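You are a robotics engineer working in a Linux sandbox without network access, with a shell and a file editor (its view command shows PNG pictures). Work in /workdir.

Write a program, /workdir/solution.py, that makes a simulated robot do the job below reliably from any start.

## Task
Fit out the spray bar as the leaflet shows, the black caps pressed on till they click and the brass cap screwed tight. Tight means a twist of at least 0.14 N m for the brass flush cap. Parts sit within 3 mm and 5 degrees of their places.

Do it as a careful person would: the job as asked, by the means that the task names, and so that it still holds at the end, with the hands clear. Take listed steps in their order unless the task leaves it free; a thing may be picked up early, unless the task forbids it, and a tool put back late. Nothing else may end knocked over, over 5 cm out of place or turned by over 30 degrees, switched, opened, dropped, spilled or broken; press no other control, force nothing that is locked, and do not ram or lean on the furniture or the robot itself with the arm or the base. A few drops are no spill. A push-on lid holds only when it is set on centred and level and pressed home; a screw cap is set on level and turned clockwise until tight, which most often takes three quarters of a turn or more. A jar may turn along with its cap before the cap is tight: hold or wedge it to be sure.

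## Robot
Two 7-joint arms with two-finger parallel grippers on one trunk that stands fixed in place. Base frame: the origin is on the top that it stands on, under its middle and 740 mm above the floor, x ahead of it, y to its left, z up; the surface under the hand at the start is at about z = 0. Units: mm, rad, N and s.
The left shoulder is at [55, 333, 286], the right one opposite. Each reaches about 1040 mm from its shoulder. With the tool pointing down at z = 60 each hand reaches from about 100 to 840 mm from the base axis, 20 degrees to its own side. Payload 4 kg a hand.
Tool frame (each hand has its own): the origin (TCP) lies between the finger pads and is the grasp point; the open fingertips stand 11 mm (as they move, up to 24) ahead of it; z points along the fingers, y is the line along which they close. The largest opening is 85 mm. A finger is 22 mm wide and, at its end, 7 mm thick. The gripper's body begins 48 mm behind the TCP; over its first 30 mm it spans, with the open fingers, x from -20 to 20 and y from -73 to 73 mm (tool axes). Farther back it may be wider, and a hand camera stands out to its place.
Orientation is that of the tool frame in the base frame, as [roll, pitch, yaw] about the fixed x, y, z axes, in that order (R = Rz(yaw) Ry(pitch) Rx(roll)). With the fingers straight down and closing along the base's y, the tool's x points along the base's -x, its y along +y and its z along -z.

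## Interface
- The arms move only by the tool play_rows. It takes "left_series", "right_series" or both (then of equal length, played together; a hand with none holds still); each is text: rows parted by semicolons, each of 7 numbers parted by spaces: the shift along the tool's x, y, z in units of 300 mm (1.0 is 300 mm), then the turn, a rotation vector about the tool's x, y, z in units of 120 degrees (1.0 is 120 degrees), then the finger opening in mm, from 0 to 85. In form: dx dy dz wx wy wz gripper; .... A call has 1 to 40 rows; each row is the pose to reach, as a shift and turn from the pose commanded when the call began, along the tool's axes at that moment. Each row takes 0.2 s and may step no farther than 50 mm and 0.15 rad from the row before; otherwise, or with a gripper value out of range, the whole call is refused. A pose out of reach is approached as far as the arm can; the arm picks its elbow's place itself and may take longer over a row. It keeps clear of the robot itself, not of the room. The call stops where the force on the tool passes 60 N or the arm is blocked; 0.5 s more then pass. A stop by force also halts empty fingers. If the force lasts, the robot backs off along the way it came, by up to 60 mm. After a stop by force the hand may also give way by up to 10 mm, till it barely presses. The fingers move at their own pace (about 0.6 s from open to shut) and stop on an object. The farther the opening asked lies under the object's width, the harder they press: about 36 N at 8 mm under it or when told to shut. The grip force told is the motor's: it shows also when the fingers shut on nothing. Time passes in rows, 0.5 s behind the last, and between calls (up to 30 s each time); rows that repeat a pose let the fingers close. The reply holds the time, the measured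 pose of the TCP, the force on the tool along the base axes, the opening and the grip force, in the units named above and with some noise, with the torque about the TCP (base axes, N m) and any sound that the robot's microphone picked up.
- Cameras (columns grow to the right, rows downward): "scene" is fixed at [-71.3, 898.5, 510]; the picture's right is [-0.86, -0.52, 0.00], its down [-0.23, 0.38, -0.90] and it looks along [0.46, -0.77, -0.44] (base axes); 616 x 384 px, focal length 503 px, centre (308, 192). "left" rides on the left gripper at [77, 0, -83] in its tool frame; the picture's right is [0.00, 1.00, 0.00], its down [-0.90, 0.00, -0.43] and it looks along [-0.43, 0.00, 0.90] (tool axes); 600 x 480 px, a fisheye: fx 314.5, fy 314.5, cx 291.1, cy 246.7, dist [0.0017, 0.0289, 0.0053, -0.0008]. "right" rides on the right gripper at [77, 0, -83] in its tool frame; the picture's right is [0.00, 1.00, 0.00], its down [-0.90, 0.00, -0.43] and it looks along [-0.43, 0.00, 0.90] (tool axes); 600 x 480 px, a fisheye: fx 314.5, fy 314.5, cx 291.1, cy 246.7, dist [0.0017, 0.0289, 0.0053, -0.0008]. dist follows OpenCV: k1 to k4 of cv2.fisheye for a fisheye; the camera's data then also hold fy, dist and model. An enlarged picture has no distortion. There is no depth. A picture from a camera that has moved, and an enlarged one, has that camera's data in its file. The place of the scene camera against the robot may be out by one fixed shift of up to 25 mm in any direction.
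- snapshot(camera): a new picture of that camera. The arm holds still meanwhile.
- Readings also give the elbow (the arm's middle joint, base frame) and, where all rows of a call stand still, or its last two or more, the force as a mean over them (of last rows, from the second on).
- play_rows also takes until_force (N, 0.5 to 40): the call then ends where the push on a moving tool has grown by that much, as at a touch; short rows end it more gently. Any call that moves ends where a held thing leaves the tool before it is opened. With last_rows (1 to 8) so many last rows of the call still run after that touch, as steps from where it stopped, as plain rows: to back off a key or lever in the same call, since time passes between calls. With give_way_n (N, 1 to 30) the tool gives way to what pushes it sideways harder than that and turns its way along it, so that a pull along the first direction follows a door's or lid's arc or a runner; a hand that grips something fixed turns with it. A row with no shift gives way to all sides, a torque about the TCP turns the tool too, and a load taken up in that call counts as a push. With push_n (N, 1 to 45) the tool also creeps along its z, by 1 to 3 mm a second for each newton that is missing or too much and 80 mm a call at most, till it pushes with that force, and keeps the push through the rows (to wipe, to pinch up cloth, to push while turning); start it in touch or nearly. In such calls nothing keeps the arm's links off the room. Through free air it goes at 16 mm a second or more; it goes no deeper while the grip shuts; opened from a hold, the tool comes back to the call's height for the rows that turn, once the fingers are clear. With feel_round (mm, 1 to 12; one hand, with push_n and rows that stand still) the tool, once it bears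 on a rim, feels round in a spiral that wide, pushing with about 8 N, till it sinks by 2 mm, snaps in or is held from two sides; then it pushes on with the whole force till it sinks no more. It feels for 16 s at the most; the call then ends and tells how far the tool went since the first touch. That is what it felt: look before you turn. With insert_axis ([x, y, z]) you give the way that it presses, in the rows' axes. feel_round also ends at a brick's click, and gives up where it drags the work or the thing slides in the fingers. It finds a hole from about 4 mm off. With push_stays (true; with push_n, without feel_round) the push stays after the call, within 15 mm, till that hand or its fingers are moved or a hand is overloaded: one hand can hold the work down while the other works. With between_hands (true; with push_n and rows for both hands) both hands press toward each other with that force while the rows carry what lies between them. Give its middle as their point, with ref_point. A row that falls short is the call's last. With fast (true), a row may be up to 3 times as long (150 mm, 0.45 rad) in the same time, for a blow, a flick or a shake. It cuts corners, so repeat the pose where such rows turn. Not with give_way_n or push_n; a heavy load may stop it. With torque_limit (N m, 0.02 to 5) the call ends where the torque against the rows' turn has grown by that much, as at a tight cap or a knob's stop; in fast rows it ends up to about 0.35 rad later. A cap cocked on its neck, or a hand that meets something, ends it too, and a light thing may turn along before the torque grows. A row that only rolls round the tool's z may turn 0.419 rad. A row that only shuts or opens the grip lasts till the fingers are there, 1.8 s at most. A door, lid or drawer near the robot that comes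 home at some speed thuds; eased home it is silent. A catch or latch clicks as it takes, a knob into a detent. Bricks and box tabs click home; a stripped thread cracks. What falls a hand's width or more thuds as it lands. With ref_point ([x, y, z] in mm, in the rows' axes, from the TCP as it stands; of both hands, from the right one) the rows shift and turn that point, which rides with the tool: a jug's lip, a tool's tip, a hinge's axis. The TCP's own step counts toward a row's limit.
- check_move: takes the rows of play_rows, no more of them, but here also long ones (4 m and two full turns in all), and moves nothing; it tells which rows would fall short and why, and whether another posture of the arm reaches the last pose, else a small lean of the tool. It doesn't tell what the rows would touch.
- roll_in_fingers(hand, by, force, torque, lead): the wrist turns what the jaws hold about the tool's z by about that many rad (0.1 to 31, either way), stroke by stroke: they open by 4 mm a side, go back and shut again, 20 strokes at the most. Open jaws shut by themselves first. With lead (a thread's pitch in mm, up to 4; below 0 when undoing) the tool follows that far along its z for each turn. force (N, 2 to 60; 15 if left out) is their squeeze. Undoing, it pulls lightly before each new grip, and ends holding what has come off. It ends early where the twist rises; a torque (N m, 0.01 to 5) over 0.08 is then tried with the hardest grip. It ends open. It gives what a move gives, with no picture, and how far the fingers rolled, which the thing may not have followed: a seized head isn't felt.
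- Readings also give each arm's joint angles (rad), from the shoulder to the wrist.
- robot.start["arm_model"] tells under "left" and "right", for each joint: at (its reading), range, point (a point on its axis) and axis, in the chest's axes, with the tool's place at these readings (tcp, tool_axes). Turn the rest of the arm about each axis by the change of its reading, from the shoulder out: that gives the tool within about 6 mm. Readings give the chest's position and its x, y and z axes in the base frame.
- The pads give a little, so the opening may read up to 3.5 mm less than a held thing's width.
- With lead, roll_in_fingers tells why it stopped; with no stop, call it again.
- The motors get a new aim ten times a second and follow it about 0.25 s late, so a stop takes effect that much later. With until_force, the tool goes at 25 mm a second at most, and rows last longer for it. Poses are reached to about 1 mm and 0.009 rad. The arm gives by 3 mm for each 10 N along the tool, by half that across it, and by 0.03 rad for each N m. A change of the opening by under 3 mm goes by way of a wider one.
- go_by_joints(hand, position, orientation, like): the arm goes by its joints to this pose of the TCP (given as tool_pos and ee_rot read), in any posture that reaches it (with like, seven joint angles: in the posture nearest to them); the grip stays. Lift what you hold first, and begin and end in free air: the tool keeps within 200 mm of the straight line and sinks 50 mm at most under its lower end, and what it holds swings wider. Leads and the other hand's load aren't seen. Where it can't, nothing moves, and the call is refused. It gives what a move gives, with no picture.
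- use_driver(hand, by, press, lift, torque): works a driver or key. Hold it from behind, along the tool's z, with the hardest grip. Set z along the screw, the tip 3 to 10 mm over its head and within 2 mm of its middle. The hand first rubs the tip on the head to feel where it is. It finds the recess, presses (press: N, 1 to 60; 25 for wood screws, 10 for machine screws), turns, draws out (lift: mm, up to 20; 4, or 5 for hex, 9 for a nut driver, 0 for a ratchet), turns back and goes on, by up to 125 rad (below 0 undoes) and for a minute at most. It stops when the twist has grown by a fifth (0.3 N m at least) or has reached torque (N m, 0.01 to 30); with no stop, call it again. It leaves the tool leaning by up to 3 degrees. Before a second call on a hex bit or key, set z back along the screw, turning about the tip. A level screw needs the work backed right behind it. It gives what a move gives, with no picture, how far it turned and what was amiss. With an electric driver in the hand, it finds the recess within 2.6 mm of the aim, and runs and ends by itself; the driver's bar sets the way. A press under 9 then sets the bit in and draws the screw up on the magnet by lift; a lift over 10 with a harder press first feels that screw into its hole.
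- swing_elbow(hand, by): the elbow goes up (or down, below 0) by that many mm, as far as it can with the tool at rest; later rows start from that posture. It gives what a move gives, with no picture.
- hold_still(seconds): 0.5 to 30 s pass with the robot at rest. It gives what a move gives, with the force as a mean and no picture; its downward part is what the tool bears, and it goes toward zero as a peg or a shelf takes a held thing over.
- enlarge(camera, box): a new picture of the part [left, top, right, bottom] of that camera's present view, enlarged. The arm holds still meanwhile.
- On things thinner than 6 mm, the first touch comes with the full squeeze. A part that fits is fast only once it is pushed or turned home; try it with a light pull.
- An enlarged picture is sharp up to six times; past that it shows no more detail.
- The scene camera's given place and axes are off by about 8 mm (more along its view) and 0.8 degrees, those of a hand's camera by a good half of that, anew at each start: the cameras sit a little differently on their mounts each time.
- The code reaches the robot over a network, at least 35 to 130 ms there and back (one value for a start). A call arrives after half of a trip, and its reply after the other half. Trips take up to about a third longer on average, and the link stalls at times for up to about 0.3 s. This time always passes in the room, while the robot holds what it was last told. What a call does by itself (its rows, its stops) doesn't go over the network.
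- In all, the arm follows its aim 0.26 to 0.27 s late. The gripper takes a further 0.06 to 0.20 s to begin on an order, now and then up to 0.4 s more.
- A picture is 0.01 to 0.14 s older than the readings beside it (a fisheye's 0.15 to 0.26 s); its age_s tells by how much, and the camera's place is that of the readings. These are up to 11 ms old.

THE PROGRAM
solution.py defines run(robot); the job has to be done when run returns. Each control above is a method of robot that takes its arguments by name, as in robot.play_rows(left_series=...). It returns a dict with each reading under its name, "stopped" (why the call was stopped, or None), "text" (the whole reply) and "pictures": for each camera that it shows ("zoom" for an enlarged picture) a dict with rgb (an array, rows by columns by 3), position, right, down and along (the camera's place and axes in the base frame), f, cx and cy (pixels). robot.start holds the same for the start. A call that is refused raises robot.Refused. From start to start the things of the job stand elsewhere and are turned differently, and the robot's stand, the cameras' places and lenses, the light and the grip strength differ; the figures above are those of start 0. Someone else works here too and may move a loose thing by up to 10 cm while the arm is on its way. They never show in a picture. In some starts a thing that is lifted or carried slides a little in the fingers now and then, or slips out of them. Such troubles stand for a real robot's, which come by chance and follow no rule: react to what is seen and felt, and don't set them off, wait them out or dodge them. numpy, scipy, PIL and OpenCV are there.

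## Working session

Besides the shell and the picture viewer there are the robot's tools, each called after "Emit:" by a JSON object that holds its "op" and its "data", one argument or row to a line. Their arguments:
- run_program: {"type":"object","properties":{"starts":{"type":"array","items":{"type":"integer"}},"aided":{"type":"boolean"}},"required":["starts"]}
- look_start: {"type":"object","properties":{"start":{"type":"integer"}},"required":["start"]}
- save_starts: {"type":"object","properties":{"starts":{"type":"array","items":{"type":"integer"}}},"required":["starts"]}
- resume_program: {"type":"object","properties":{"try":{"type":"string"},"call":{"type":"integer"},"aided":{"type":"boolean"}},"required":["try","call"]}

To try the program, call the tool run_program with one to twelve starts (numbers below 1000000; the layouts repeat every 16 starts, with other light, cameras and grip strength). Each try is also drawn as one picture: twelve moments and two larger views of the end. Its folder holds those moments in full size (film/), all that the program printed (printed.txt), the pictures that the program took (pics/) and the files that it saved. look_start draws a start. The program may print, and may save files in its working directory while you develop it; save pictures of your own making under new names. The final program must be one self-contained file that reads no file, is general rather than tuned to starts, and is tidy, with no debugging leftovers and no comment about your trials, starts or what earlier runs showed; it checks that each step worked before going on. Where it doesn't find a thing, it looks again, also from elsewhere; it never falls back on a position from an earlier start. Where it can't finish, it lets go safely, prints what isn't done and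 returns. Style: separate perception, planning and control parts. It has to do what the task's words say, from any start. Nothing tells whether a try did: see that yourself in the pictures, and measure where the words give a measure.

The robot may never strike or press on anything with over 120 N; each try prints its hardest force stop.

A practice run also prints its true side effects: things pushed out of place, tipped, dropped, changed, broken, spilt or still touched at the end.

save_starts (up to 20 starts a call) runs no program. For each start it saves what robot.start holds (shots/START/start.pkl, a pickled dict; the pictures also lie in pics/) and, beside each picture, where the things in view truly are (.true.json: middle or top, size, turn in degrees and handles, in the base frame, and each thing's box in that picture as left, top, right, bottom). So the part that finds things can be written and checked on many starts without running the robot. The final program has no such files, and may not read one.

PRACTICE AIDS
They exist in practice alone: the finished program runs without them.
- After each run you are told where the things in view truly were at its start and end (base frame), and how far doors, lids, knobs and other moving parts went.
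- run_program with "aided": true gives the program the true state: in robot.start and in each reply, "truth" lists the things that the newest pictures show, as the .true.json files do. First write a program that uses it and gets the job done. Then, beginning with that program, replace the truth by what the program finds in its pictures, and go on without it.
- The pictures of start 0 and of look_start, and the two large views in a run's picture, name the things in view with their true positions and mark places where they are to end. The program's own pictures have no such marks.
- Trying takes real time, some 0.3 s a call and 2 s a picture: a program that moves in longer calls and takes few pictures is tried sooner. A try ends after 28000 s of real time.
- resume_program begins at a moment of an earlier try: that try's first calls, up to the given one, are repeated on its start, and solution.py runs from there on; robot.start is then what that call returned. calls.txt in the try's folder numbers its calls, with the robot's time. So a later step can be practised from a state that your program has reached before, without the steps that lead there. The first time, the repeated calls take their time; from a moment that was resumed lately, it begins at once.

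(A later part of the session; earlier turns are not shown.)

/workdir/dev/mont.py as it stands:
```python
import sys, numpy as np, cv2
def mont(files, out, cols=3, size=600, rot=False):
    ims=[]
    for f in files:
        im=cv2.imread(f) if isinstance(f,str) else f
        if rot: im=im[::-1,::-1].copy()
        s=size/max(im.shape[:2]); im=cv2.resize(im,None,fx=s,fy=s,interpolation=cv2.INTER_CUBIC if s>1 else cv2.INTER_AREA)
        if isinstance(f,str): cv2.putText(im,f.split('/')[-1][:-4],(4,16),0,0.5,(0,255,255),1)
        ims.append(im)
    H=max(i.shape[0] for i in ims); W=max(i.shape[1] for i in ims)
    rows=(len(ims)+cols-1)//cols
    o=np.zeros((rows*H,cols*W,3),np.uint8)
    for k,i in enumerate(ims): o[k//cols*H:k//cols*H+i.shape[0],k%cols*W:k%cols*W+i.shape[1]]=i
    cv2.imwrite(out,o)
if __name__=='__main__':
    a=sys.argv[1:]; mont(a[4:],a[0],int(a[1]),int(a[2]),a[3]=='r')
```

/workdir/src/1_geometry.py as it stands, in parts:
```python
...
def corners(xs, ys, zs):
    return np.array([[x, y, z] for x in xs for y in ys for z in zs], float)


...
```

```bash
cd /workdir && cat src/2_perception.py
```

```text
# ======================================================================================
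# Perception: cameras, colours, the bar, the things around it and the parts
# ======================================================================================

def ramp(values, zero, one):
    return np.clip((values - zero) / (one - zero), 0, 1).astype(np.float32)


# How much a pixel looks like a thing, from log red/green (a), log green/blue (b) and log
# brightness (l), each taken against the table's.
LOOKS = {
    "strainer": lambda a, b, l: ramp(a, -0.2, -0.5) * ramp(b, -0.3, -0.1),
    "red tip": lambda a, b, l: ramp(a, 0.25, 0.7),
    "blue tip": lambda a, b, l: ramp(0.55 * a + 0.84 * b, -0.45, -0.75),
    "yellow tip": lambda a, b, l: ramp(b, 0.25, 0.7) * ramp(a, -0.3, -0.1),
    "brass cap": lambda a, b, l: ramp(b, 0.15, 0.45) * ramp(a, -0.3, -0.1),
    "black cap": lambda a, b, l: np.maximum(ramp(l, -0.55, -0.95), ramp(l, -0.1, -0.4) * ramp(b, -0.2, -0.35))
    * ramp(np.hypot(a, b), 0.75, 0.55),
    "white": lambda a, b, l: ramp(b, -0.08, -0.18) * ramp(l, -0.6, -0.3) * ramp(a, -0.4, -0.25),
    "table": lambda a, b, l: ramp(np.hypot(a, b), 0.2, 0.1) * ramp(l, -1.0, -0.7),
}
YELLOW_BEYOND_BRASS = 0.83


def log_colours(rgb):
    r, g, b = cv2.split(np.log(cv2.GaussianBlur(rgb.astype(np.float32), (0, 0), 0.8) + 4))
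    return np.dstack([r - g, g - b, g])


def sample(image, pixels, outside=0.0):
    """The image's values at pixels of shape (..., 2)."""
    flat = np.asarray(pixels, np.float32).reshape(-1, 2)
    grid = np.vstack([flat, np.zeros((-len(flat) % 512 or 512, 2), np.float32)]).reshape(-1, 512, 2)
    values = cv2.remap(image, grid, None, cv2.INTER_LINEAR, borderValue=(outside,) * 4)
    return values.reshape(-1, *image.shape[2:])[:len(flat)].reshape(*np.shape(pixels)[:-1], *image.shape[2:])


class Camera:
    """What is learnt about a hand camera: how it sits on its mount and how it sees the table."""

    def __init__(self, picture):
        self.lens = {key: picture[key] for key in ("f", "fy", "cx", "cy", "dist", "model") if key in picture}
        self.size = np.array(picture["rgb"].shape[1::-1])
        self.mount = np.zeros(6)
        self.table_tints = []

    def learn_table(self, rgb):
        """Takes the commonest colour of a wide picture from above for the table's."""
        colours = log_colours(rgb)[:len(rgb) // 2:3, ::3].reshape(-1, 3)
        colours = colours[colours[:, 2] > np.percentile(colours[:, 2], 30)]
        tint = np.array([np.median(colours[:, 0]), np.percentile(colours[:, 1], 70)])
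        for _ in range(4):
            tint = np.median(colours[np.linalg.norm(colours[:, :2] - tint, axis=1) < 0.1, :2], axis=0)
        self.table_tints.append(tint)

    def sight(self, position, rotation):
        """The geometry of the wide picture that it would take from this pose of the tool."""
        right, down, along = (rotation @ CAMERA_AXES).T
        return Sight(dict(self.lens, position=position + rotation @ CAMERA_PLACE,
                          right=right, down=down, along=along), self.mount)


class Sight:
    """The geometry of one picture, corrected for how the camera sits on its mount."""

    def __init__(self, picture, mount):
        u, _, vt = np.linalg.svd(np.column_stack([picture[k] for k in ("right", "down", "along")]))
        self.given_axes, self.given_place = u @ vt, np.array(picture["position"], float)
        self.focal = np.array([picture["f"], picture.get("fy", picture["f"])])
        self.centre = np.array([picture["cx"], picture["cy"]]) - 0.5
        self.dist = np.array(picture["dist"]) if picture.get("model") == "fisheye" else None
        self.tool_rotation = self.given_axes @ CAMERA_AXES.T
        self.tool_position = self.given_place - self.tool_rotation @ CAMERA_PLACE
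        self.remount(mount)

    def remount(self, mount):
        self.place = self.given_place + self.given_axes @ mount[:3]
        self.axes = self.given_axes @ turn(mount[3:])

    def _bend(self, angle):
        return 1 + sum(k * angle ** (2 * i + 2) for i, k in enumerate(self.dist))

    def project(self, points):
        q = (points - self.place) @ self.axes
        if self.dist is None:
            return self.centre + self.focal * q[..., :2] / np.maximum(q[..., 2:], 1.0)
        r = np.linalg.norm(q[..., :2], axis=-1, keepdims=True) + 1e-9
        angle = np.minimum(np.arctan2(r, q[..., 2:]), 1.6)
        return self.centre + self.focal * q[..., :2] * angle * self._bend(angle) / r

    def rays(self, pixels):
        q = (pixels - self.centre) / self.focal
        if self.dist is None:
            return unit(np.concatenate([q, np.ones_like(q[..., :1])], -1)) @ self.axes.T
        angle = bent = np.linalg.norm(q, axis=-1, keepdims=True) + 1e-12
        for _ in range(10):
            angle = bent / self._bend(angle)
        return np.concatenate([q * np.sin(angle) / bent, np.cos(angle)], -1) @ self.axes.T

    def on_plane(self, pixels, z):
        rays = self.rays(pixels)
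        return self.place + rays * (z - self.place[2]) / np.minimum(rays[..., 2:], -1e-3)

    def scale(self, point):
        """Pixels per mm at the point."""
        return self.focal[0] / np.linalg.norm(point - self.place)

    def in_tool(self, points):
        return (points - self.tool_position) @ self.tool_rotation


class View(Sight):
    """A picture from a hand camera."""

    def __init__(self, picture, camera, opening):
        super().__init__(picture, camera.mount)
        self.rgb, self.opening = picture["rgb"], opening
        self.size = np.array(self.rgb.shape[1::-1])
        self.tone = np.log(cv2.GaussianBlur(self.rgb.astype(np.float32), (0, 0), 0.7) + 14)
        colours = log_colours(self.rgb)
        tint = np.median(camera.table_tints, axis=0)
        on_table = np.linalg.norm(colours[..., :2] - tint, axis=2) < 0.1
        brightness = np.percentile(colours[on_table, 2] if on_table.mean() > 0.1 else colours[..., 2], 70)
        self.colours = colours - np.r_[tint, brightness].astype(np.float32)
        self._looks = {}

    @cached_property
    def fingers(self):
        return self.hand_cover().astype(np.float32)

    def looks(self, kind):
        if kind not in self._looks:
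            self._looks[kind] = LOOKS[kind](*cv2.split(self.colours))
        return self._looks[kind]

    def within(self, pixels, margin=0):
        return np.all((pixels >= margin) & (pixels <= self.size - 1 - margin), axis=-1)

    def cover(self, bodies, grow=0):
        """The pixels that convex bodies, given by their corners, take up."""
        mask = np.zeros(self.rgb.shape[:2], np.uint8)
        for body in bodies:
            if self.dist is None:
                parts = [body]
            else:
                # Straight edges bend in a fisheye, so the body is drawn as many small cells.
                parts = [body] if np.ptp(body, axis=0).max() < 70 else split_body(body)
            for points in parts:
                if ((points - self.place) @ self.axes[:, 2]).max() > 0:
                    pixels = np.clip(self.project(points), -3000, 3000)
                    cv2.fillConvexPoly(mask, cv2.convexHull(pixels.round().astype(np.int32)), 1)
        return cv2.dilate(mask, disc(grow)) > 0

    def hand_cover(self, grow=0):
        blocks = finger_blocks(self.opening) + [PALM]
        return self.cover([b @ self.tool_rotation.T + self.tool_position for b in blocks], grow)

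    def open_pixels(self, bodies=(), grow=3):
        """The pixels that show neither the hand, nor the lens's dark corners, nor these bodies."""
        rows, columns = np.indices(self.rgb.shape[:2])
        lit = np.hypot(columns - self.centre[0], rows - self.centre[1]) < 1.1 * self.focal[0]
        return lit & ~self.hand_cover(12) & ~self.cover(bodies, grow)


def disc(radius):
    size = 2 * int(round(radius)) + 1
    return cv2.getStructuringElement(cv2.MORPH_ELLIPSE, (size, size))


def split_body(vertices, pieces=6):
    """Small triangles that make up the surface of a convex body."""
    steps = [(i, j) for i in range(pieces) for j in range(pieces - i)]
    cells = np.array([[(i, j), (i + 1, j), (i, j + 1)] for i, j in steps]
                     + [[(i + 1, j + 1), (i + 1, j), (i, j + 1)] for i, j in steps if i + j < pieces - 1]) / pieces
    return [a + cell @ [b - a, c - a] for a, b, c in vertices[ConvexHull(vertices).simplices] for cell in cells]


# ---- The bar, the racks and the leaflet, found in plan views ----

class Plan:
    """A grid over the table on to which pictures are laid."""

    CELL = 4.0
    XS, YS = np.arange(-60, 900, CELL), np.arange(-800, 800, CELL)

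    @classmethod
    def lay(cls, view, image, z):
        x, y = np.meshgrid(cls.XS, cls.YS, indexing="ij")
        return sample(image.astype(np.float32), view.project(np.dstack([x, y, np.full(x.shape, z)])))

    @classmethod
    def white_in_all(cls, views, z):
        """+1 where every view that sees a cell shows white there, -1 where one shows the table."""
        white, table = 0, 0
        for view in views:
            seen = view.open_pixels()
            white = np.maximum(white, cls.lay(view, view.looks("white") * seen, z))
            table = np.maximum(table, cls.lay(view, view.looks("table") * seen, z))
        return white * (1 - table) - table

    @classmethod
    def best_match(cls, plan, patches, bearings):
        """The pose (x, y, bearing) at which a pattern fits the plan best, and its score up to 1.

        The pattern is made of rectangles (x0, x1, y0, y1, weight) in the thing's own axes.
        """
        points, weights = [], []
        for x0, x1, y0, y1, weight in patches:
            grid = corners(np.linspace(x0, x1, int((x1 - x0) / 3) + 2), np.linspace(y0, y1, int((y1 - y0) / 3) + 2), (0,))
            points.append(grid)
            weights.append(np.full(len(grid), weight / len(grid)))
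        points, weights = np.vstack(points), np.concatenate(weights)
        weights /= np.abs(weights).sum()
        half = int(np.linalg.norm(points, axis=1).max() / cls.CELL) + 1
        best, start = -np.inf, None
        for bearing in bearings:
            kernel = np.zeros((2 * half + 1, 2 * half + 1), np.float32)
            cells = np.round(points @ about_z(bearing).T / cls.CELL).astype(int) + half
            np.add.at(kernel, (cells[:, 0], cells[:, 1]), weights)
            _, score, _, (j, i) = cv2.minMaxLoc(cv2.filter2D(plan, -1, kernel, borderType=cv2.BORDER_CONSTANT))
            if score > best:
                best, start = score, np.array([cls.XS[i], cls.YS[j], bearing])

        def score_at(pose):
            at = (points @ about_z(pose[2]).T)[:, :2] + pose[:2] - [cls.XS[0], cls.YS[0]]
            return sample(plan, at[:, ::-1] / cls.CELL) @ weights

        for step in (2.0, 1.0, 1.0, 0.5):
            start = max((start + d * step * [1, 1, 0.008] for d in corners(*[(-1, 0, 1)] * 3)), key=score_at)
        return start, score_at(start)


HALF_TURN = np.radians(np.arange(0, 180, 3))


def find_bar(views):
    """The bar from its row of six brass ports, or None. Its two ends are not told apart yet."""
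    patches = []
    for x in (np.arange(6) - 2.5) * Bar.PITCH:
        patches += [(x - 9, x + 9, -9, 9, 1.0), (x - 9, x + 9, 22, 26, -0.25), (x - 9, x + 9, -26, -22, -0.25)]
    patches += [(x - 4, x + 4, -9, 9, -0.5) for x in (np.arange(5) - 2) * Bar.PITCH]
    found = []
    for view in views:
        brass = cv2.morphologyEx(view.looks("brass cap"), cv2.MORPH_CLOSE, disc(5))
        plan = Plan.lay(view, (2 * brass - 1) * view.open_pixels(), 56)
        found.append(Plan.best_match(plan, patches, HALF_TURN))
    pose, score = max(found, key=lambda f: f[1])
    return Bar(*pose) if score > 0.6 else None


def find_leaflet(views):
    """The pose of the leaflet's front edge, or None."""
    half = LEAFLET_WIDTH / 2
    patches = [(-half + 2, half - 2, 2, 14, 1.5), (-half + 20, half - 20, 14, 110, 1.0), (-half, half, -14, -2, -1.5)]
    for a, b in ((half + 2, half + 14), (-half - 14, -half - 2)):
        patches += [(a, b, 0, 20, -0.5), (a - np.sign(a) * 14, b - np.sign(a) * 14, 2, 20, 0.5)]
    pose, score = Plan.best_match(Plan.white_in_all(views, 2), patches, np.radians(np.arange(-180, 1, 2)))
    return pose if score > 0.6 else None


def find_racks(views, others):
    """The poses of the white racks, apart from the other solids."""
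    length, width, height = RACK_SIZE
    x, y = length / 2, width / 2
    patches = [(-x + 2, x - 2, -y + 2, y - 2, 2.0), (-x, x, y + 2, y + 10, -1.0), (-x, x, -y - 10, -y - 2, -1.0),
               (x + 2, x + 10, -y, y, -0.3), (-x - 10, -x - 2, -y, y, -0.3)]
    plan = Plan.white_in_all(views, height)
    cells = corners(Plan.XS, Plan.YS, (height - 1,))
    racks, taken = [], list(others)
    for _ in range(3):
        for solid in taken:
            plan[solid.distance(cells).reshape(plan.shape) < 3] = 0
        pose, score = Plan.best_match(plan, patches, HALF_TURN)
        if score < 0.55:
            break
        racks.append(pose)
        taken = [rack_solid(*pose)]
    return racks


def has_moved(view, surface, hidden_by):
    """Whether the table shows at points that lay on a white thing."""
    pixels = view.project(surface)
    seen = sample(view.open_pixels(hidden_by).astype(np.float32), pixels) > 0.99
    seen &= unit(surface - view.place)[:, 2] < -0.55
    return seen.sum() >= 8 and sample(view.looks("table"), pixels[seen]).mean() > 0.3


# ---- Calibrating a hand camera on the bar's ports ----

def port_scores(view, centre, shifts):
    """How well the rims of a port at the centre, shifted in the picture, lie on edges."""
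    grey = view.tone[..., :2].mean(2)
    slope = np.dstack([cv2.Sobel(grey, -1, 1, 0), cv2.Sobel(grey, -1, 0, 1)])
    total = 0
    for rim in Bar.PORT_RIMS:
        pixels = view.project(lathe([rim], 48) + centre)
        across = unit((np.roll(pixels, 1, 0) - np.roll(pixels, -1, 0))[:, ::-1] * [1, -1])
        total = total + np.sqrt(np.abs((sample(slope, pixels + shifts[:, None]) * across).sum(2))).mean(1)
    return total


def shift_grid(reach, step):
    steps = np.arange(-reach, reach + 1e-6, step)
    return corners(steps, steps, (0,))[:, :2]


def ports_in_view(view, bar, ports):
    outlines = {k: view.project(lathe([(11, 0)], 12) + bar.port(k)) for k in ports}
    return [k for k, pixels in outlines.items()
            if view.within(pixels, 4).all() and sample(view.fingers, pixels).max() == 0]


def measure_ports(view, bar, ports, reach):
    """{port: (pixel of its middle, strength of its rims)} for the ports in view."""
    ports = ports_in_view(view, bar, ports)
    if not ports:
        return {}
    scale = view.scale(bar.port(ports[len(ports) // 2]))
    shifts = shift_grid(reach * scale, 0.4 * scale)
    scores = {k: port_scores(view, bar.port(k), shifts) for k in ports}
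    side = int(round(np.sqrt(len(shifts))))
    together = sum(cv2.dilate(s.reshape(side, side), disc(3)).ravel() for s in scores.values())
    near = np.linalg.norm(shifts - shifts[together.argmax()], axis=1) < 2.5 * scale
    found = {}
    for k in ports:
        fine = shifts[near][scores[k][near].argmax()] + shift_grid(0.4 * scale, 0.05 * scale)
        strengths = port_scores(view, bar.port(k), fine)
        found[k] = (view.project(bar.port(k)) + fine[strengths.argmax()], strengths.max())
    return found


def bore_depth(view, bar, port):
    """How much darker a port's middle is than its top ring; the flush port has no bore."""
    middle = sample(view.tone[..., 1], view.project(lathe([(1, -3), (3, -3)], 12) + bar.port(port)))
    ring = sample(view.tone[..., 1], view.project(lathe([(8.7, 0)], 24) + bar.port(port)))
    return np.median(ring) - np.median(middle)


def orient_bar(view, bar):
    """The bar with its inlet and its flush port told apart, from a view of all of it."""
    found = measure_ports(view, bar, range(1, 5), 14)
    if found:
        shift = np.mean([view.on_plane(pixel, Bar.PORT_TOP) - bar.port(k) for k, (pixel, _) in found.items()], axis=0)
        bar = Bar(*(bar.origin + shift)[:2], bar.bearing)
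    if bore_depth(view, bar, 5) > bore_depth(view, bar, 0):
        bar = Bar(*bar.origin[:2], bar.bearing + np.pi)
    return bar


def calibrate(views, bar, ports):
    """The camera's mount, the bar as this arm finds it, and the usual misfit in mm."""
    spread = np.array([4, 4, 10, 0.01, 0.01, 0.01])
    guess = np.r_[np.zeros(6), bar.origin[:2], bar.bearing]

    def misfits(x, marks):
        for view in views:
            view.remount(x[:6])
        centres = [Bar(*x[6:]).port(k) for k in range(6)]
        errors = [(v.project(centres[k]) - pixel) / v.scale(centres[k]) for v, k, pixel in marks]
        return np.r_[np.ravel(errors), 0.2 * x[:6] / spread]

    misfit = np.inf
    for reach, tolerance in ((16, 1.0), (5, 0.4), (1.6, 0.25)):
        misfits(guess, [])
        marks = [(view, k, pixel) for view in views
                 for k, (pixel, _) in measure_ports(view, Bar(*guess[6:]), ports, reach).items()]
        if len({id(mark[0]) for mark in marks}) < 3:
            return np.zeros(6), bar, np.inf
        fit = least_squares(misfits, guess, args=(marks,), loss="soft_l1", f_scale=tolerance, x_scale="jac")
        guess, misfit = fit.x, np.percentile(np.abs(fit.fun[:-6]), 80)
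    return guess[:6], Bar(*guess[6:]), misfit


# ---- Spotting parts in wide pictures ----

def blobs(mask):
    count, labels, stats, centres = cv2.connectedComponentsWithStats(mask.astype(np.uint8))
    return [(labels == i, centres[i], stats[i, cv2.CC_STAT_AREA]) for i in range(1, count)
            if stats[i, cv2.CC_STAT_AREA] >= 12]


def spot_parts(view, usable):
    """Parts among the usable pixels, each taken to stand upright on the table."""
    found = []

    def note(kind, pixel, height):
        spot = view.on_plane(pixel, height)
        slant = unit(spot - view.place)[2]
        if slant < -0.45 and spot[0] > -40:
            found.append(Part(kind, spot * [1, 1, 0]))

    for kind in ("strainer", "red tip", "blue tip", "brass cap"):
        whole = cv2.morphologyEx(view.looks(kind), cv2.MORPH_CLOSE, disc(1)) > 0.5
        for blob, pixel, area in blobs(whole & usable):
            area = area / view.scale(view.on_plane(pixel, 15)) ** 2
            if not 90 < area < 1400:
                continue
            if kind == "brass cap" and np.percentile(view.colours[blob, 1], 75) > YELLOW_BEYOND_BRASS:
                note("yellow tip", pixel, 12)
            else:
                note(kind, pixel, 23 if kind == "strainer" else 12)

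    # A black cap is the core of a dark patch that is as thick as a cap and no larger.
    dark = (view.looks("black cap") > 0.5) & usable
    depth = cv2.distanceTransform(cv2.morphologyEx(dark.astype(np.uint8), cv2.MORPH_CLOSE, disc(1)), cv2.DIST_L2, 5)
    rows, columns = np.nonzero(depth > 2)
    reach = np.linalg.norm(view.on_plane(np.c_[columns, rows].astype(float), 13) - view.place, axis=1)
    thickness = np.zeros(depth.shape, np.float32)
    thickness[rows, columns] = depth[rows, columns] * reach / view.focal[0]
    for blob, _, area in blobs(cv2.dilate((thickness > 10).astype(np.uint8), disc(2))):
        core = np.argwhere(blob & (thickness > 0.85 * thickness[blob].max()))[:, ::-1].mean(0)
        if thickness[blob].max() < 23 and area / view.scale(view.on_plane(core, 13)) ** 2 < 1500:
            note("black cap", core, 13)
    return found


# ---- Fitting a part's shape to close pictures ----

Fit = namedtuple("Fit", "part quality")
Edges = namedtuple("Edges", "local pixels across on_outline")


def part_edges(view, part, count):
    """Points on a part's outline and rims that the view can see, with their normals."""
    shape = part.shape
    hulls = []
    for piece in shape.pieces:
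        pixels = view.project(part.place(piece))
        order = cv2.convexHull(pixels.astype(np.float32), returnPoints=False)[:, 0]
        sides = np.roll(pixels[order], -1, 0) - pixels[order]
        hulls.append((piece[order], pixels[order], np.linalg.norm(sides, axis=1), unit(sides[:, ::-1] * [1, -1])))
    spacing = max(hull[2].sum() for hull in hulls) / count
    local, across, on_outline = [], [], []
    for index, (points, _, lengths, normals) in enumerate(hulls):
        ends = np.r_[0, np.cumsum(lengths)]
        along = np.arange(spacing / 2, ends[-1], spacing)
        k = np.searchsorted(ends, along) - 1
        share = ((along - ends[k]) / lengths[k])[:, None]
        marks = points[k] * (1 - share) + np.roll(points, -1, 0)[k] * share
        pixels = view.project(part.place(marks))
        free = np.ones(len(marks), bool)
        for _, vertices, _, outward in hulls[:index] + hulls[index + 1:]:
            free &= (pixels @ outward.T - (vertices * outward).sum(1)).max(1) > 0
        local.append(marks[free])
        across.append(normals[k][free])
        on_outline.append(np.full(free.sum(), index >= len(hulls) - len(shape.coloured)))

    eye = (view.place - part.foot) @ frame_along(part.axis)
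    for radius, height in shape.rims:
        marks = lathe([(radius, height)], max(12, int(0.6 * count * radius / shape.radius)))
        pixels = view.project(part.place(marks))
        path = marks[:, None] + unit(eye - marks)[:, None] * np.arange(0.8, 36, 0.8)[:, None]
        inner = np.min([(pixels @ outward.T - (vertices * outward).sum(1)).max(1)
                        for _, vertices, _, outward in hulls], axis=0) < -0.7 * view.scale(part.middle)
        free = inner & ~shape.contains(path).any(1)
        local.append(marks[free])
        across.append(unit((np.roll(pixels, 1, 0) - np.roll(pixels, -1, 0))[:, ::-1] * [1, -1])[free])
        on_outline.append(np.zeros(free.sum(), bool))

    local, across, on_outline = np.vstack(local), np.vstack(across), np.concatenate(on_outline)
    points = part.place(local)
    pixels = view.project(points)
    between_pads = np.abs(view.in_tool(points)[:, 1]) < view.opening / 2 - 1
    near_tool = np.linalg.norm(view.in_tool(part.middle)[:2]) < 40 and view.in_tool(part.middle)[2] < 45
    seen = view.within(pixels, 4) & ((sample(view.fingers, pixels) == 0) | (between_pads & near_tool))
    return Edges(local[seen], pixels[seen], across[seen], on_outline[seen])


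def seek_edges(view, kind, edges, reach):
    """For each edge point, how many pixels out along its normal the picture's edge lies, and its strength."""
    pad = 4
    steps = np.arange(-np.ceil(2 * reach) - pad, np.ceil(2 * reach) + pad + 1) / 2
    line = edges.pixels[:, None] + steps[:, None] * edges.across[:, None]
    line = np.clip(line, 0, view.size - 1)
    tone, looks = sample(view.tone, line), sample(view.looks(kind), line)
    contrast = np.linalg.norm(tone[:, pad + 2:-pad + 2] - tone[:, pad - 2:-pad - 2], axis=2)
    fading = np.clip(looks[:, :-2 * pad] - looks[:, 2 * pad:], 0, 1) * edges.on_outline[:, None]
    steps = steps[pad:-pad]
    score = np.sqrt(contrast) * (0.4 + fading) * (1 - 0.25 * (steps / steps[-1]) ** 2)
    row, best = np.arange(len(score)), score[:, 1:-1].argmax(1) + 1
    before, peak, after = (score[row, best + i] for i in (-1, 0, 1))
    fraction = np.clip(0.5 * (before - after) / np.minimum(before - 2 * peak + after, -1e-6), -1, 1)
    strength = ramp(contrast[row, best], 0.03, 0.15) * (peak >= np.maximum(before, after))
    return steps[best] + fraction / 2, strength


def nudged(part, change):
    """The part shifted by change[:3] and tilted about its middle by change[3:]."""
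    axis = unit(frame_along(part.axis) @ np.r_[change[3:], 1])
    return Part(part.kind, part.middle + change[:3] - axis * part.shape.length / 2, axis)


def refine(views, part, prior, reaches=(2.5, 1.6, 1.0, 0.7, 0.6)):
    """Draws a part's edges on to those of the pictures. prior(part) gives what is known
    beforehand, as deviations in units of their spread."""
    for reach in reaches:
        marks = []
        for view in views:
            edges, scale = part_edges(view, part, 70), view.scale(part.middle)
            if len(edges.local):
                offsets, strength = seek_edges(view, part.kind, edges, max(reach * scale, 1.5))
                noise = np.hypot(0.5, 2.0 / scale) * max(1, reach)
                marks.append((view, edges, edges.pixels + offsets[:, None] * edges.across, strength, scale, noise))
        if not marks:
            return part
        start, basis = part, frame_along(part.axis)

        def misfits(change):
            moved = nudged(start, change)
            spin = np.cross(start.axis, moved.axis)
            axes = turn(spin) @ basis
            return [((v.project(e.local @ axes.T + moved.foot) - target) * e.across).sum(1) / scale
                    for v, e, target, _, scale, _ in marks], prior(moved)

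        change = np.zeros(5)
        flat = lambda pair: np.concatenate(pair[0] + [pair[1]])
        base = misfits(change)
        slopes = np.column_stack([(flat(misfits(d)) - flat(base)) / d.sum() for d in np.diag([0.1] * 3 + [0.005] * 2)])
        noise = np.concatenate([np.full(len(m[3]), m[5]) for m in marks])
        strength = np.concatenate([m[3] for m in marks])
        for _ in range(4):
            errors = (flat(base) + slopes @ change)[:len(noise)]
            weights = np.r_[np.sqrt(strength / (1 + (errors / (0.4 * noise)) ** 2)) / noise, np.ones(len(base[1]))]
            change = -np.linalg.lstsq(slopes * weights[:, None], flat(base) * weights, rcond=None)[0]
        part = nudged(start, change)
    return part


def fit_quality(view, part):
    """From 0 to 1: how well the part's edges and its colour agree with the picture."""
    edges, scale = part_edges(view, part, 70), view.scale(part.middle)
    if len(edges.local) < 20:
        return 0.0
    offsets, strength = seek_edges(view, part.kind, edges, max(1.0 * scale, 2.5))
    on_edge = np.mean(strength * ramp(np.abs(offsets), max(0.7 * scale, 1.6), max(0.3 * scale, 0.8)))
    body = view.cover([part.place(piece) for piece in part.shape.coloured]) & (view.fingers == 0)
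    coloured = view.looks(part.kind)[body].mean() if body.any() else 0.0
    return float(on_edge * ramp(coloured, 0.15, 0.6))


def slide_on_to_colour(view, part, reach):
    """The pixel shift that lays the part best on its colour, and how well it lies there."""
    scale = view.scale(part.middle)
    half = (part.shape.length + reach) * 2
    grid = corners(*[np.arange(-half, half + 1)] * 2, (0,))[:, 1::-1].reshape(int(2 * half + 1), -1, 2)
    centre = view.project(part.middle)
    picture = sample((view.looks(part.kind) - 0.5) * (view.fingers == 0), centre + grid * scale / 2)
    size = int(4 * part.shape.length) + 1
    body = np.zeros((size, size), np.uint8)
    for piece in part.shape.coloured:
        pixels = (view.project(part.place(piece)) - centre) * 2 / scale + size // 2
        cv2.fillConvexPoly(body, cv2.convexHull(pixels.round().astype(np.int32)), 1)
    pattern = (1.6 * body - 0.6 * cv2.dilate(body, disc(5))).astype(np.float32)
    scores = cv2.matchTemplate(picture.astype(np.float32), pattern, cv2.TM_CCORR)
    _, best, _, at = cv2.minMaxLoc(scores)
    return (np.array(at) - (len(scores) - 1) / 2) * scale / 2, 2 * best / np.abs(pattern).sum()


def resting_prior(start, height_spread, tilt_spread):
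    """A part keeps the height and the slope of the resting pose that it started from."""
    def prior(part):
        if abs(start.axis[2]) > 0.9:
            tilt = (part.axis - start.axis)[:2]
        else:
            tilt = (part.axis - start.axis)[2:] / 3
        return np.r_[(part.middle - start.middle) / [30, 30, height_spread], tilt / tilt_spread]
    return prior


def fit_resting_part(view, kind, spot, floor=0.0, reach=14):
    """The best fits, best first, of a part that rests near the spot at about the floor's height."""
    starts = []
    for part in resting_poses(kind, spot):
        part = part.moved(np.eye(3), UP * floor)
        shift, score = slide_on_to_colour(view, part, reach)
        moved = view.on_plane(view.project(part.middle) + shift, part.middle[2]) - part.middle
        starts.append((score, part.moved(np.eye(3), moved)))
    best = max(score for score, _ in starts)
    chosen = starts[:2] + sorted(starts[2:], key=lambda s: -s[0])[:6]
    fits = []
    for score, start in chosen:
        if score > best - 0.25:
            part = refine([view], start, resting_prior(start, 3.0, 0.01))
            fits.append(Fit(part, fit_quality(view, part)))
    return sorted(fits, key=lambda fit: -fit.quality)


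def fit_held_part(view, expected):
    """The fit of a part between the pads, which may have slid or swung from where it is expected."""
    tool = view.tool_rotation

    def prior(part):
        shift, tilt = (part.middle - expected.middle) @ tool, (part.axis - expected.axis) @ tool
        return np.r_[shift[[0, 2]] / 2.5, view.in_tool(part.middle)[1] / 0.5, tilt[1] / 0.01, tilt[[0, 2]] / 0.1]

    starts = []
    for swing in np.radians([0, -8, 8, -17, 17, -28, 28, -40, 40]):
        axis = turn(tool[:, 1] * swing) @ expected.axis
        part = Part(expected.kind, expected.middle - axis * expected.shape.length / 2, axis)
        shift, score = slide_on_to_colour(view, part, 10)
        ray = view.rays(view.project(part.middle) + shift)
        across = ray * ((part.middle - view.place) @ ray) + view.place - part.middle
        starts.append((score, part.moved(np.eye(3), tool[:, [0, 2]] @ (across @ tool)[[0, 2]])))
    fits = []
    for start in [expected] + [part for _, part in sorted(starts, key=lambda s: -s[0])[:3]]:
        part = refine([view], start, prior, (1.5, 1.2, 1.0, 0.7, 0.6, 0.5))
        fits.append(Fit(part, fit_quality(view, part)))
    best = max(fits, key=lambda fit: fit.quality)
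    return fits[0] if fits[0].quality > best.quality - 0.03 else best
```

```bash
cd /workdir && cat dev/base.py dev/lib.py dev/t1.py dev/e4.py
```

```text
import numpy as np, cv2, pickle
from scipy.spatial.transform import Rotation as Rot

def down(yaw=0.0):
    return Rot.from_euler('z', yaw).as_matrix() @ np.diag([-1.0, 1.0, -1.0])

class Arm:
    def __init__(s, robot, name):
        s.robot, s.name = robot, name
        s.take(robot.start); s.p = s.pos.copy(); s.R = s.rot.copy(); s.g = 85.0
    def take(s, r):
        n = s.name
        s.pos = np.array(r[n+'_tool_pos'], float)
        s.rot = Rot.from_euler('xyz', r[n+'_ee_rot']).as_matrix()
        s.force = np.array(r[n+'_force']); s.width = r[n+'_grip_width']; s.r = r
    def rows(s, way, step=45, turn=0.14):
        rows = []; p0, R0 = s.p, s.R; g = s.g
        for w in way:
            p1 = np.array(w[0], float) if w[0] is not None else p0
            R1 = w[1] if len(w) > 1 and w[1] is not None else R0
            g = w[2] if len(w) > 2 and w[2] is not None else g
            st = w[3] if len(w) > 3 else step
            rv = Rot.from_matrix(R0.T @ R1).as_rotvec()
            n = max(1, int(np.ceil(max(np.linalg.norm(p1-p0)/st, np.linalg.norm(rv)/turn))))
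            for i in range(1, n+1):
                rows.append((p0+(p1-p0)*i/n, R0 @ Rot.from_rotvec(rv*i/n).as_matrix(), g))
            p0, R0 = p1, R1
        return rows
    def text(s, rows):
        out = []
        for p, R, g in rows:
            d = s.R.T @ (p - s.p)/300; w = Rot.from_matrix(s.R.T @ R).as_rotvec()/np.radians(120)
            out.append(' '.join('%.6f' % v for v in (*d, *w)) + ' %.2f' % g)
        return '; '.join(out)
    def go(s, *way, **kw):
        rows = s.rows(way)
        while rows:
            part, rows = rows[:40], rows[40:]
            r = s.robot.play_rows(**{s.name+'_series': s.text(part)}, **kw)
            s.take(r); s.p, s.R, s.g = part[-1]
            if r['stopped']:
                print('STOP', r['stopped']); s.p = s.pos.copy(); break
        return r

def project(c, P):
    P = np.atleast_2d(P) - c['position']
    x, y, z = P @ c['right'], P @ c['down'], P @ c['along']
    if c.get('model') == 'fisheye':
        r = np.hypot(x, y) + 1e-9; t = np.arctan2(r, z); k = c['dist']
        td = t*(1+k[0]*t**2+k[1]*t**4+k[2]*t**6+k[3]*t**8)
        return np.c_[c['cx']+c['f']*td*x/r, c['cy']+c['fy']*td*y/r]
    return np.c_[c['cx']+c['f']*x/z, c['cy']+c['f']*y/z]
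def rays(c, uv):
    uv = np.atleast_2d(uv).astype(float)
    x, y = (uv[:,0]-c['cx'])/c['f'], (uv[:,1]-c['cy'])/c.get('fy', c['f'])
    if c.get('model') == 'fisheye':
        td = np.hypot(x, y)+1e-12; t = td.copy(); k = c['dist']
        for _ in range(12): t = td/(1+k[0]*t**2+k[1]*t**4+k[2]*t**6+k[3]*t**8)
        d = np.c_[np.sin(t)*x/td, np.sin(t)*y/td, np.cos(t)]
    else:
        d = np.c_[x, y, np.ones(len(x))]; d /= np.linalg.norm(d, axis=1)[:,None]
    return d @ np.array([c['right'], c['down'], c['along']])
def onplane(c, uv, z):
    d = rays(c, uv); return c['position'] + d*((z-c['position'][2])/d[:,2])[:,None]
def tri(obs):
    A = np.zeros((3,3)); b = np.zeros(3)
    for c, uv in obs:
        d = rays(c, uv)[0]; M = np.eye(3)-np.outer(d,d); A += M; b += M @ c['position']
    return np.linalg.solve(A, b)
def load(path):
    import json
    c = json.load(open(path+'.json'))
    for k in ('position','right','down','along'): c[k] = np.array(c[k])
    c['rgb'] = cv2.imread(path+'.png')[:,:,::-1].copy(); return c
import glob,pickle,json,time,sys
for f in sorted(glob.glob('/workdir/src/*.py')): exec(compile(open(f).read(),f,'exec'))
from mont import mont
np.set_printoptions(precision=2,suppress=True,linewidth=170)
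def draw(view,part,label='',crop=True,gain=1.3):
    c=view.project(part.middle); h=28*view.scale(part.middle); s=400/(2*h)
    M=np.array([[s,0,200-s*c[0]],[0,s,200-s*c[1]]])
    im=cv2.convertScaleAbs(cv2.warpAffine(view.rgb[:,:,::-1].copy(),M,(400,400),flags=cv2.INTER_CUBIC),alpha=gain)
    e=part_edges(view,part,70)
    for p,o in zip(e.pixels,e.on_outline): cv2.circle(im,tuple(np.round((p@M[:,:2].T+M[:,2])*8).astype(int)),10,(255,0,255) if o else (255,255,0),-1,16,3)
    for i,l in enumerate(label.split('\n')): cv2.putText(im,l,(3,15+16*i),0,.5,(0,255,255),1)
    return im
def truth_of(i):
    T={}
    for c in ('scene','left','right'):
        for t in json.load(open(f'/workdir/shots/{i}/pics/000_{c}.true.json'))['things']: T[(t['name'],tuple(t['centre']))]=t
    return list(T.values())
KIND={'nozzle strainer':'strainer','red nozzle tip':'red tip','blue nozzle tip':'blue tip','yellow nozzle tip':'yellow tip','quick cap':'black cap','brass flush cap':'brass cap'}
from lib import *
s=pickle.load(open('../shots/8/start.pkl','rb'))
cam=Camera(s['pictures']['right']); cam.learn_table(s['pictures']['right']['rgb']); print(cam.table_tints)
L=pickle.load(open('../runs/003_start8/log.pkl','rb'))
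V=[View(list(r['pictures'].values())[0],cam,85) for r in L if r['hand']=='right' and r['tag'] in('barz',)]
W=[View(list(r['pictures'].values())[0],cam,85) for r in L if r['hand']=='right' and r['tag'] in('bar',)]
t=time.time(); bar=find_bar([View(s['pictures']['right'],cam,85)]); print(bar.origin,bar.bearing,time.time()-t)
bar=orient_bar(W[9],bar); print(bar.origin,bar.bearing,[round(bore_depth(W[9],bar,k),2) for k in range(6)])
t=time.time(); m,bar,e=calibrate(V,bar,range(5)); print(m*[1,1,1,1e3,1e3,1e3],bar.origin,bar.bearing,e,time.time()-t)
cam.mount=m
L=pickle.load(open('../runs/005_start8/log.pkl','rb')); ims=[]
K={'strainer':('strainer',[425,-21]),'tip':('blue tip',[273,-230]),'cap':('black cap',[357,-72]),'brass':('brass cap',[184,27])}
for r in L:
    n,w=r['tag'].split('_')
    if r['hand']!='right': continue
    v=View(list(r['pictures'].values())[0],cam,r['width']); t=time.time()
    if w=='over':
        F=fit_resting_part(v,K[n][0],np.array(K[n][1])+3.); f=F[0]; last=f.part
        print(r['tag'],f.part.foot,f.part.axis,[(round(x.quality,2),round(x.part.axis[2],1)) for x in F],round(time.time()-t,1)); ims.append(draw(v,f.part,r['tag']))
    if w=='shut': inh=last.moved(v.tool_rotation.T,-v.tool_rotation.T@v.tool_position); print('   exp',inh.foot,inh.axis)
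    if w in('shut','held','above'):
        f=fit_held_part(v,inh.moved(v.tool_rotation,v.tool_position)); print(r['tag'],v.in_tool(f.part.foot),f.part.axis@v.tool_rotation,round(f.quality,2),round(time.time()-t,1))
        if w!='shut': ims.append(draw(v,f.part,r['tag']))
mont(ims,'../view/a.png',4,400)
LOG=[]
ARMS={}
def shot(robot, name, tag, P=None, half=50):
    A=ARMS[name]
    if P is None: r = robot.snapshot(camera=name)
    else:
        Rm = A.rot
        c = dict(robot.start['pictures'][name]); c['position']=A.pos+Rm@[77,0,-83]
        c['right'],c['down'],c['along']=Rm@[0,1,0],Rm@[-.903,0,-.43],Rm@[-.43,0,.903]
        u,v = project(c,np.array(P,float))[0]
        u=np.clip(u,half,600-half); v=np.clip(v,half,480-half)
        r = robot.enlarge(camera=name, box=[int(u-half),int(v-half),int(u+half),int(v+half)])
    r['tag']=tag; r['hand']=name; r['pos']=A.pos.copy(); r['rot']=A.rot.copy(); r['width']=A.width; LOG.append(r); return r
def say(tag,A,r):
    extra={k:v for k,v in r.items() if not k.startswith(('left_','right_','chest','text','truth','pictures','right joints','left joints')) and v is not None}
    print(tag,A.pos,np.round(Rot.from_matrix(A.rot@A.R.T).as_rotvec(),3),A.force,r[A.name+'_wrist_torque'],A.width,r[A.name+'_grip_force'],extra)
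def mv(A,*way,**kw):
    A.p,A.R=A.pos.copy(),A.rot.copy(); return A.go(*way,**kw)
def exact(A,p,R=None,n=2):
    R=A.R if R is None else R
    for i in range(n): r=mv(A,(p,R)); print('   exact',np.round(A.pos-p,1),np.round(Rot.from_matrix(A.rot@R.T).as_rotvec(),3))
def truth(r,P):
    for t in r.get('truth',[]):
        if np.hypot(*(np.array(t['centre'][:2])-P[:2]))<15: print('   truth',t['name'],t['centre'],t['tilt'],t['yaw'],t['foot_top_z'])
def run(robot):
    L, R = Arm(robot,'left'), Arm(robot,'right'); ARMS.update(left=L,right=R)
    for A,s in ((L,1),(R,-1)):
        r=robot.go_by_joints(hand=A.name,position=[380,s*330,320],orientation=list(Rot.from_matrix(down(s*np.pi/2)).as_euler('xyz')),like=[0,.3,0,1.5,0,1.3,1.57]); A.take(r); print(r['text'] if s>0 else '')
        A.p,A.R=A.pos,A.rot
    Rl = down(np.pi/2) @ Rot.from_euler('y',np.pi/2).as_matrix()
    mv(L,([330,330,250],Rl)); print(L.r['left_joint angles'])
    G=down(-np.pi/2)
    port=np.array([315.1,57.9]); flush=np.array([315.8,-34.1])
    for name,P,z,w,Q,zs in (('strainer',[425,-21],42.5,20,port,63.3+23.5),('tip',[273,-230],35,13,port,73.3+29),('cap',[357,-72],32,30,port,53+32),('brass',[184,27],29,27,flush,53+29)):
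        Rg=down(-np.pi) if name=='cap' else G
        mv(R,([*P,170],Rg,w+14),([*P,z+30],Rg,None,30)); exact(R,[*P,z+30],Rg,1)
        shot(robot,'right',name+'_over',[*P,15],55)
        exact(R,[*P,z],Rg,2)
        r=R.go((None,None,0)); say('shut',R,r)
        shot(robot,'right',name+'_shut',[*P,15],55)
        mv(R,([*P,170],),([330,0,290],G))
        shot(robot,'right',name+'_held',[330,0,270],55)
        if name in ('cap','brass'):
            mv(L,([330,90,198],Rl))
            shot(robot,'left',name+'_side',[330,0,275],50)
            mv(R,([330,0,290],Rot.from_euler('x',1.0).as_matrix()@G))
            shot(robot,'left',name+'_under',[330,15,280],50)
            mv(L,([330,330,250],Rl))
        mv(R,([*Q,200],G),([*Q,zs+35],G)); exact(R,[*Q,zs+35],G,2)
        shot(robot,'right',name+'_above',[*Q,zs],70)
        exact(R,[*Q,zs+20],G,2)
        for dz in ((10,5,2,0,-2,-4) if name!='brass' else (10,5,2,0)):
            r=R.go(([*(R.p[:2]),zs+dz],None,None,3),until_force=8 if name!='cap' else 40); say(name+' %d'%dz,R,r)
            if r['stopped']: break
        truth(shot(robot,'right',name+'_down',[*Q,zs-20],60),Q)
        if name=='brass':
            for i in range(3):
                r=robot.roll_in_fingers(hand='right',by=12,force=20,torque=0.2,lead=1.5); R.take(r); say('roll',R,r); print(r['text'][:300], '...', r['text'][-400:])
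                truth(shot(robot,'right',name+'_roll',[*Q,zs-20],60),Q)
                if r['stopped']: break
        R.p,R.R=R.pos.copy(),R.rot.copy()
        r=R.go((None,None,w+12)); say('open',R,r)
        mv(R,([*Q,170],))
        truth(shot(robot,'right',name+'_done',[*Q,70],60),Q)
    pickle.dump(LOG,open('log.pkl','wb'))
```

```bash
cd /workdir && python3 - <<'E'
import re
p='src/2_perception.py'; s=open(p).read()
s=s.replace("""    half = (part.shape.length + reach) * 2
    grid = corners(*[np.arange(-half, half + 1)] * 2, (0,))[:, 1::-1].reshape(int(2 * half + 1), -1, 2)
""","""    half = 2 * int(part.shape.length + reach)
    grid = np.dstack(np.meshgrid(*[np.arange(-half, half + 1)] * 2))
""").replace("size = int(4 * part.shape.length) + 1","size = 4 * int(part.shape.length) + 1")
open(p,'w').write(s)
E
cd dev && python3 t1.py
```

```text
[array([-0.  ,  0.18], dtype=float32)]
[309.  90.   0.] 1.5707963267948966 0.33214712142944336
[317.28  78.73   0.  ] 4.71238898038469 [np.float32(0.37), np.float32(1.01), np.float32(1.51), np.float32(1.28), np.float32(0.8), np.float32(0.1)]
[-1.45  0.19 12.5   6.04 -0.66 -2.36] [315.48  80.87   0.  ] 4.7185265063457456 0.32007260377325847 2.290820360183716
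strainer_over [425.93 -21.95  -1.62] [-0.   -0.01  1.  ] [(0.8, np.float64(1.0)), (0.39, np.float64(-1.0)), (0.36, np.float64(0.2)), (0.32, np.float64(0.2)), (0.31, np.float64(0.2)), (0.27, np.float64(0.2)), (0.24, np.float64(0.2)), (0.21, np.float64(0.2))] 0.2
   exp [-0.83  0.25 44.68] [-0.01  0.   -1.  ]
strainer_shut [-0.95  0.03 44.26] [-0.02  0.01 -1.  ] 0.78 0.1
strainer_held [-1.02  0.03 44.28] [-0.02  0.01 -1.  ] 0.82 0.1
strainer_above [-0.86  0.05 44.09] [-0.02  0.01 -1.  ] 0.78 0.1
tip_over [ 273.79 -232.13   -2.9 ] [0. 0. 1.] [(0.84, np.float64(1.0)), (0.58, np.float64(-0.3)), (0.41, np.float64(-0.2)), (0.41, np.float64(-0.2)), (0.39, np.float64(-1.0)), (0.35, np.float64(-0.2))] 0.1
   exp [-3.13  0.62 37.72] [ 0.01  0.   -1.  ]
tip_shut [-3.56  0.16 37.19] [ 0.01  0.   -1.  ] 0.97 0.1
tip_held [-3.59  0.17 37.11] [ 0.01  0.   -1.  ] 0.98 0.1
tip_above [-3.61  0.15 37.19] [ 0.01  0.   -1.  ] 0.98 0.1
cap_over [356.93 -72.5   -0.83] [-0.01  0.    1.  ] [(0.81, np.float64(1.0)), (0.41, np.float64(-1.0)), (0.39, np.float64(0.0)), (0.39, np.float64(0.0)), (0.37, np.float64(-0.0)), (0.37, np.float64(-0.0)), (0.35, np.float64(-0.0)), (0.35, np.float64(0.0))] 0.2
   exp [-0.52  0.46 33.1 ] [-0.01 -0.   -1.  ]
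cap_shut [ 0.03  0.13 31.6 ] [-0.03  0.   -1.  ] 0.31 0.1
cap_held [-0.54  0.14 32.06] [-0.02 -0.   -1.  ] 0.92 0.1
cap_above [-0.34  0.23 31.86] [-0.02 -0.   -1.  ] 0.92 0.1
brass_over [184.58  28.36   0.45] [-0.  0.  1.] [(0.78, np.float64(1.0)), (0.5, np.float64(0.0)), (0.5, np.float64(-1.0)), (0.47, np.float64(0.0)), (0.42, np.float64(-0.0)), (0.39, np.float64(-0.0)), (0.38, np.float64(-0.0)), (0.34, np.float64(-0.0))] 0.2
   exp [ 1.16  0.65 28.41] [ 0.01 -0.   -1.  ]
brass_shut [ 0.76  0.13 28.81] [-0.05 -0.   -1.  ] 0.87 0.1
brass_held [ 0.64  0.14 28.96] [-0.05 -0.   -1.  ] 0.9 0.1
brass_above [ 0.74  0.18 28.96] [-0.05  0.   -1.  ] 0.81 0.1
```

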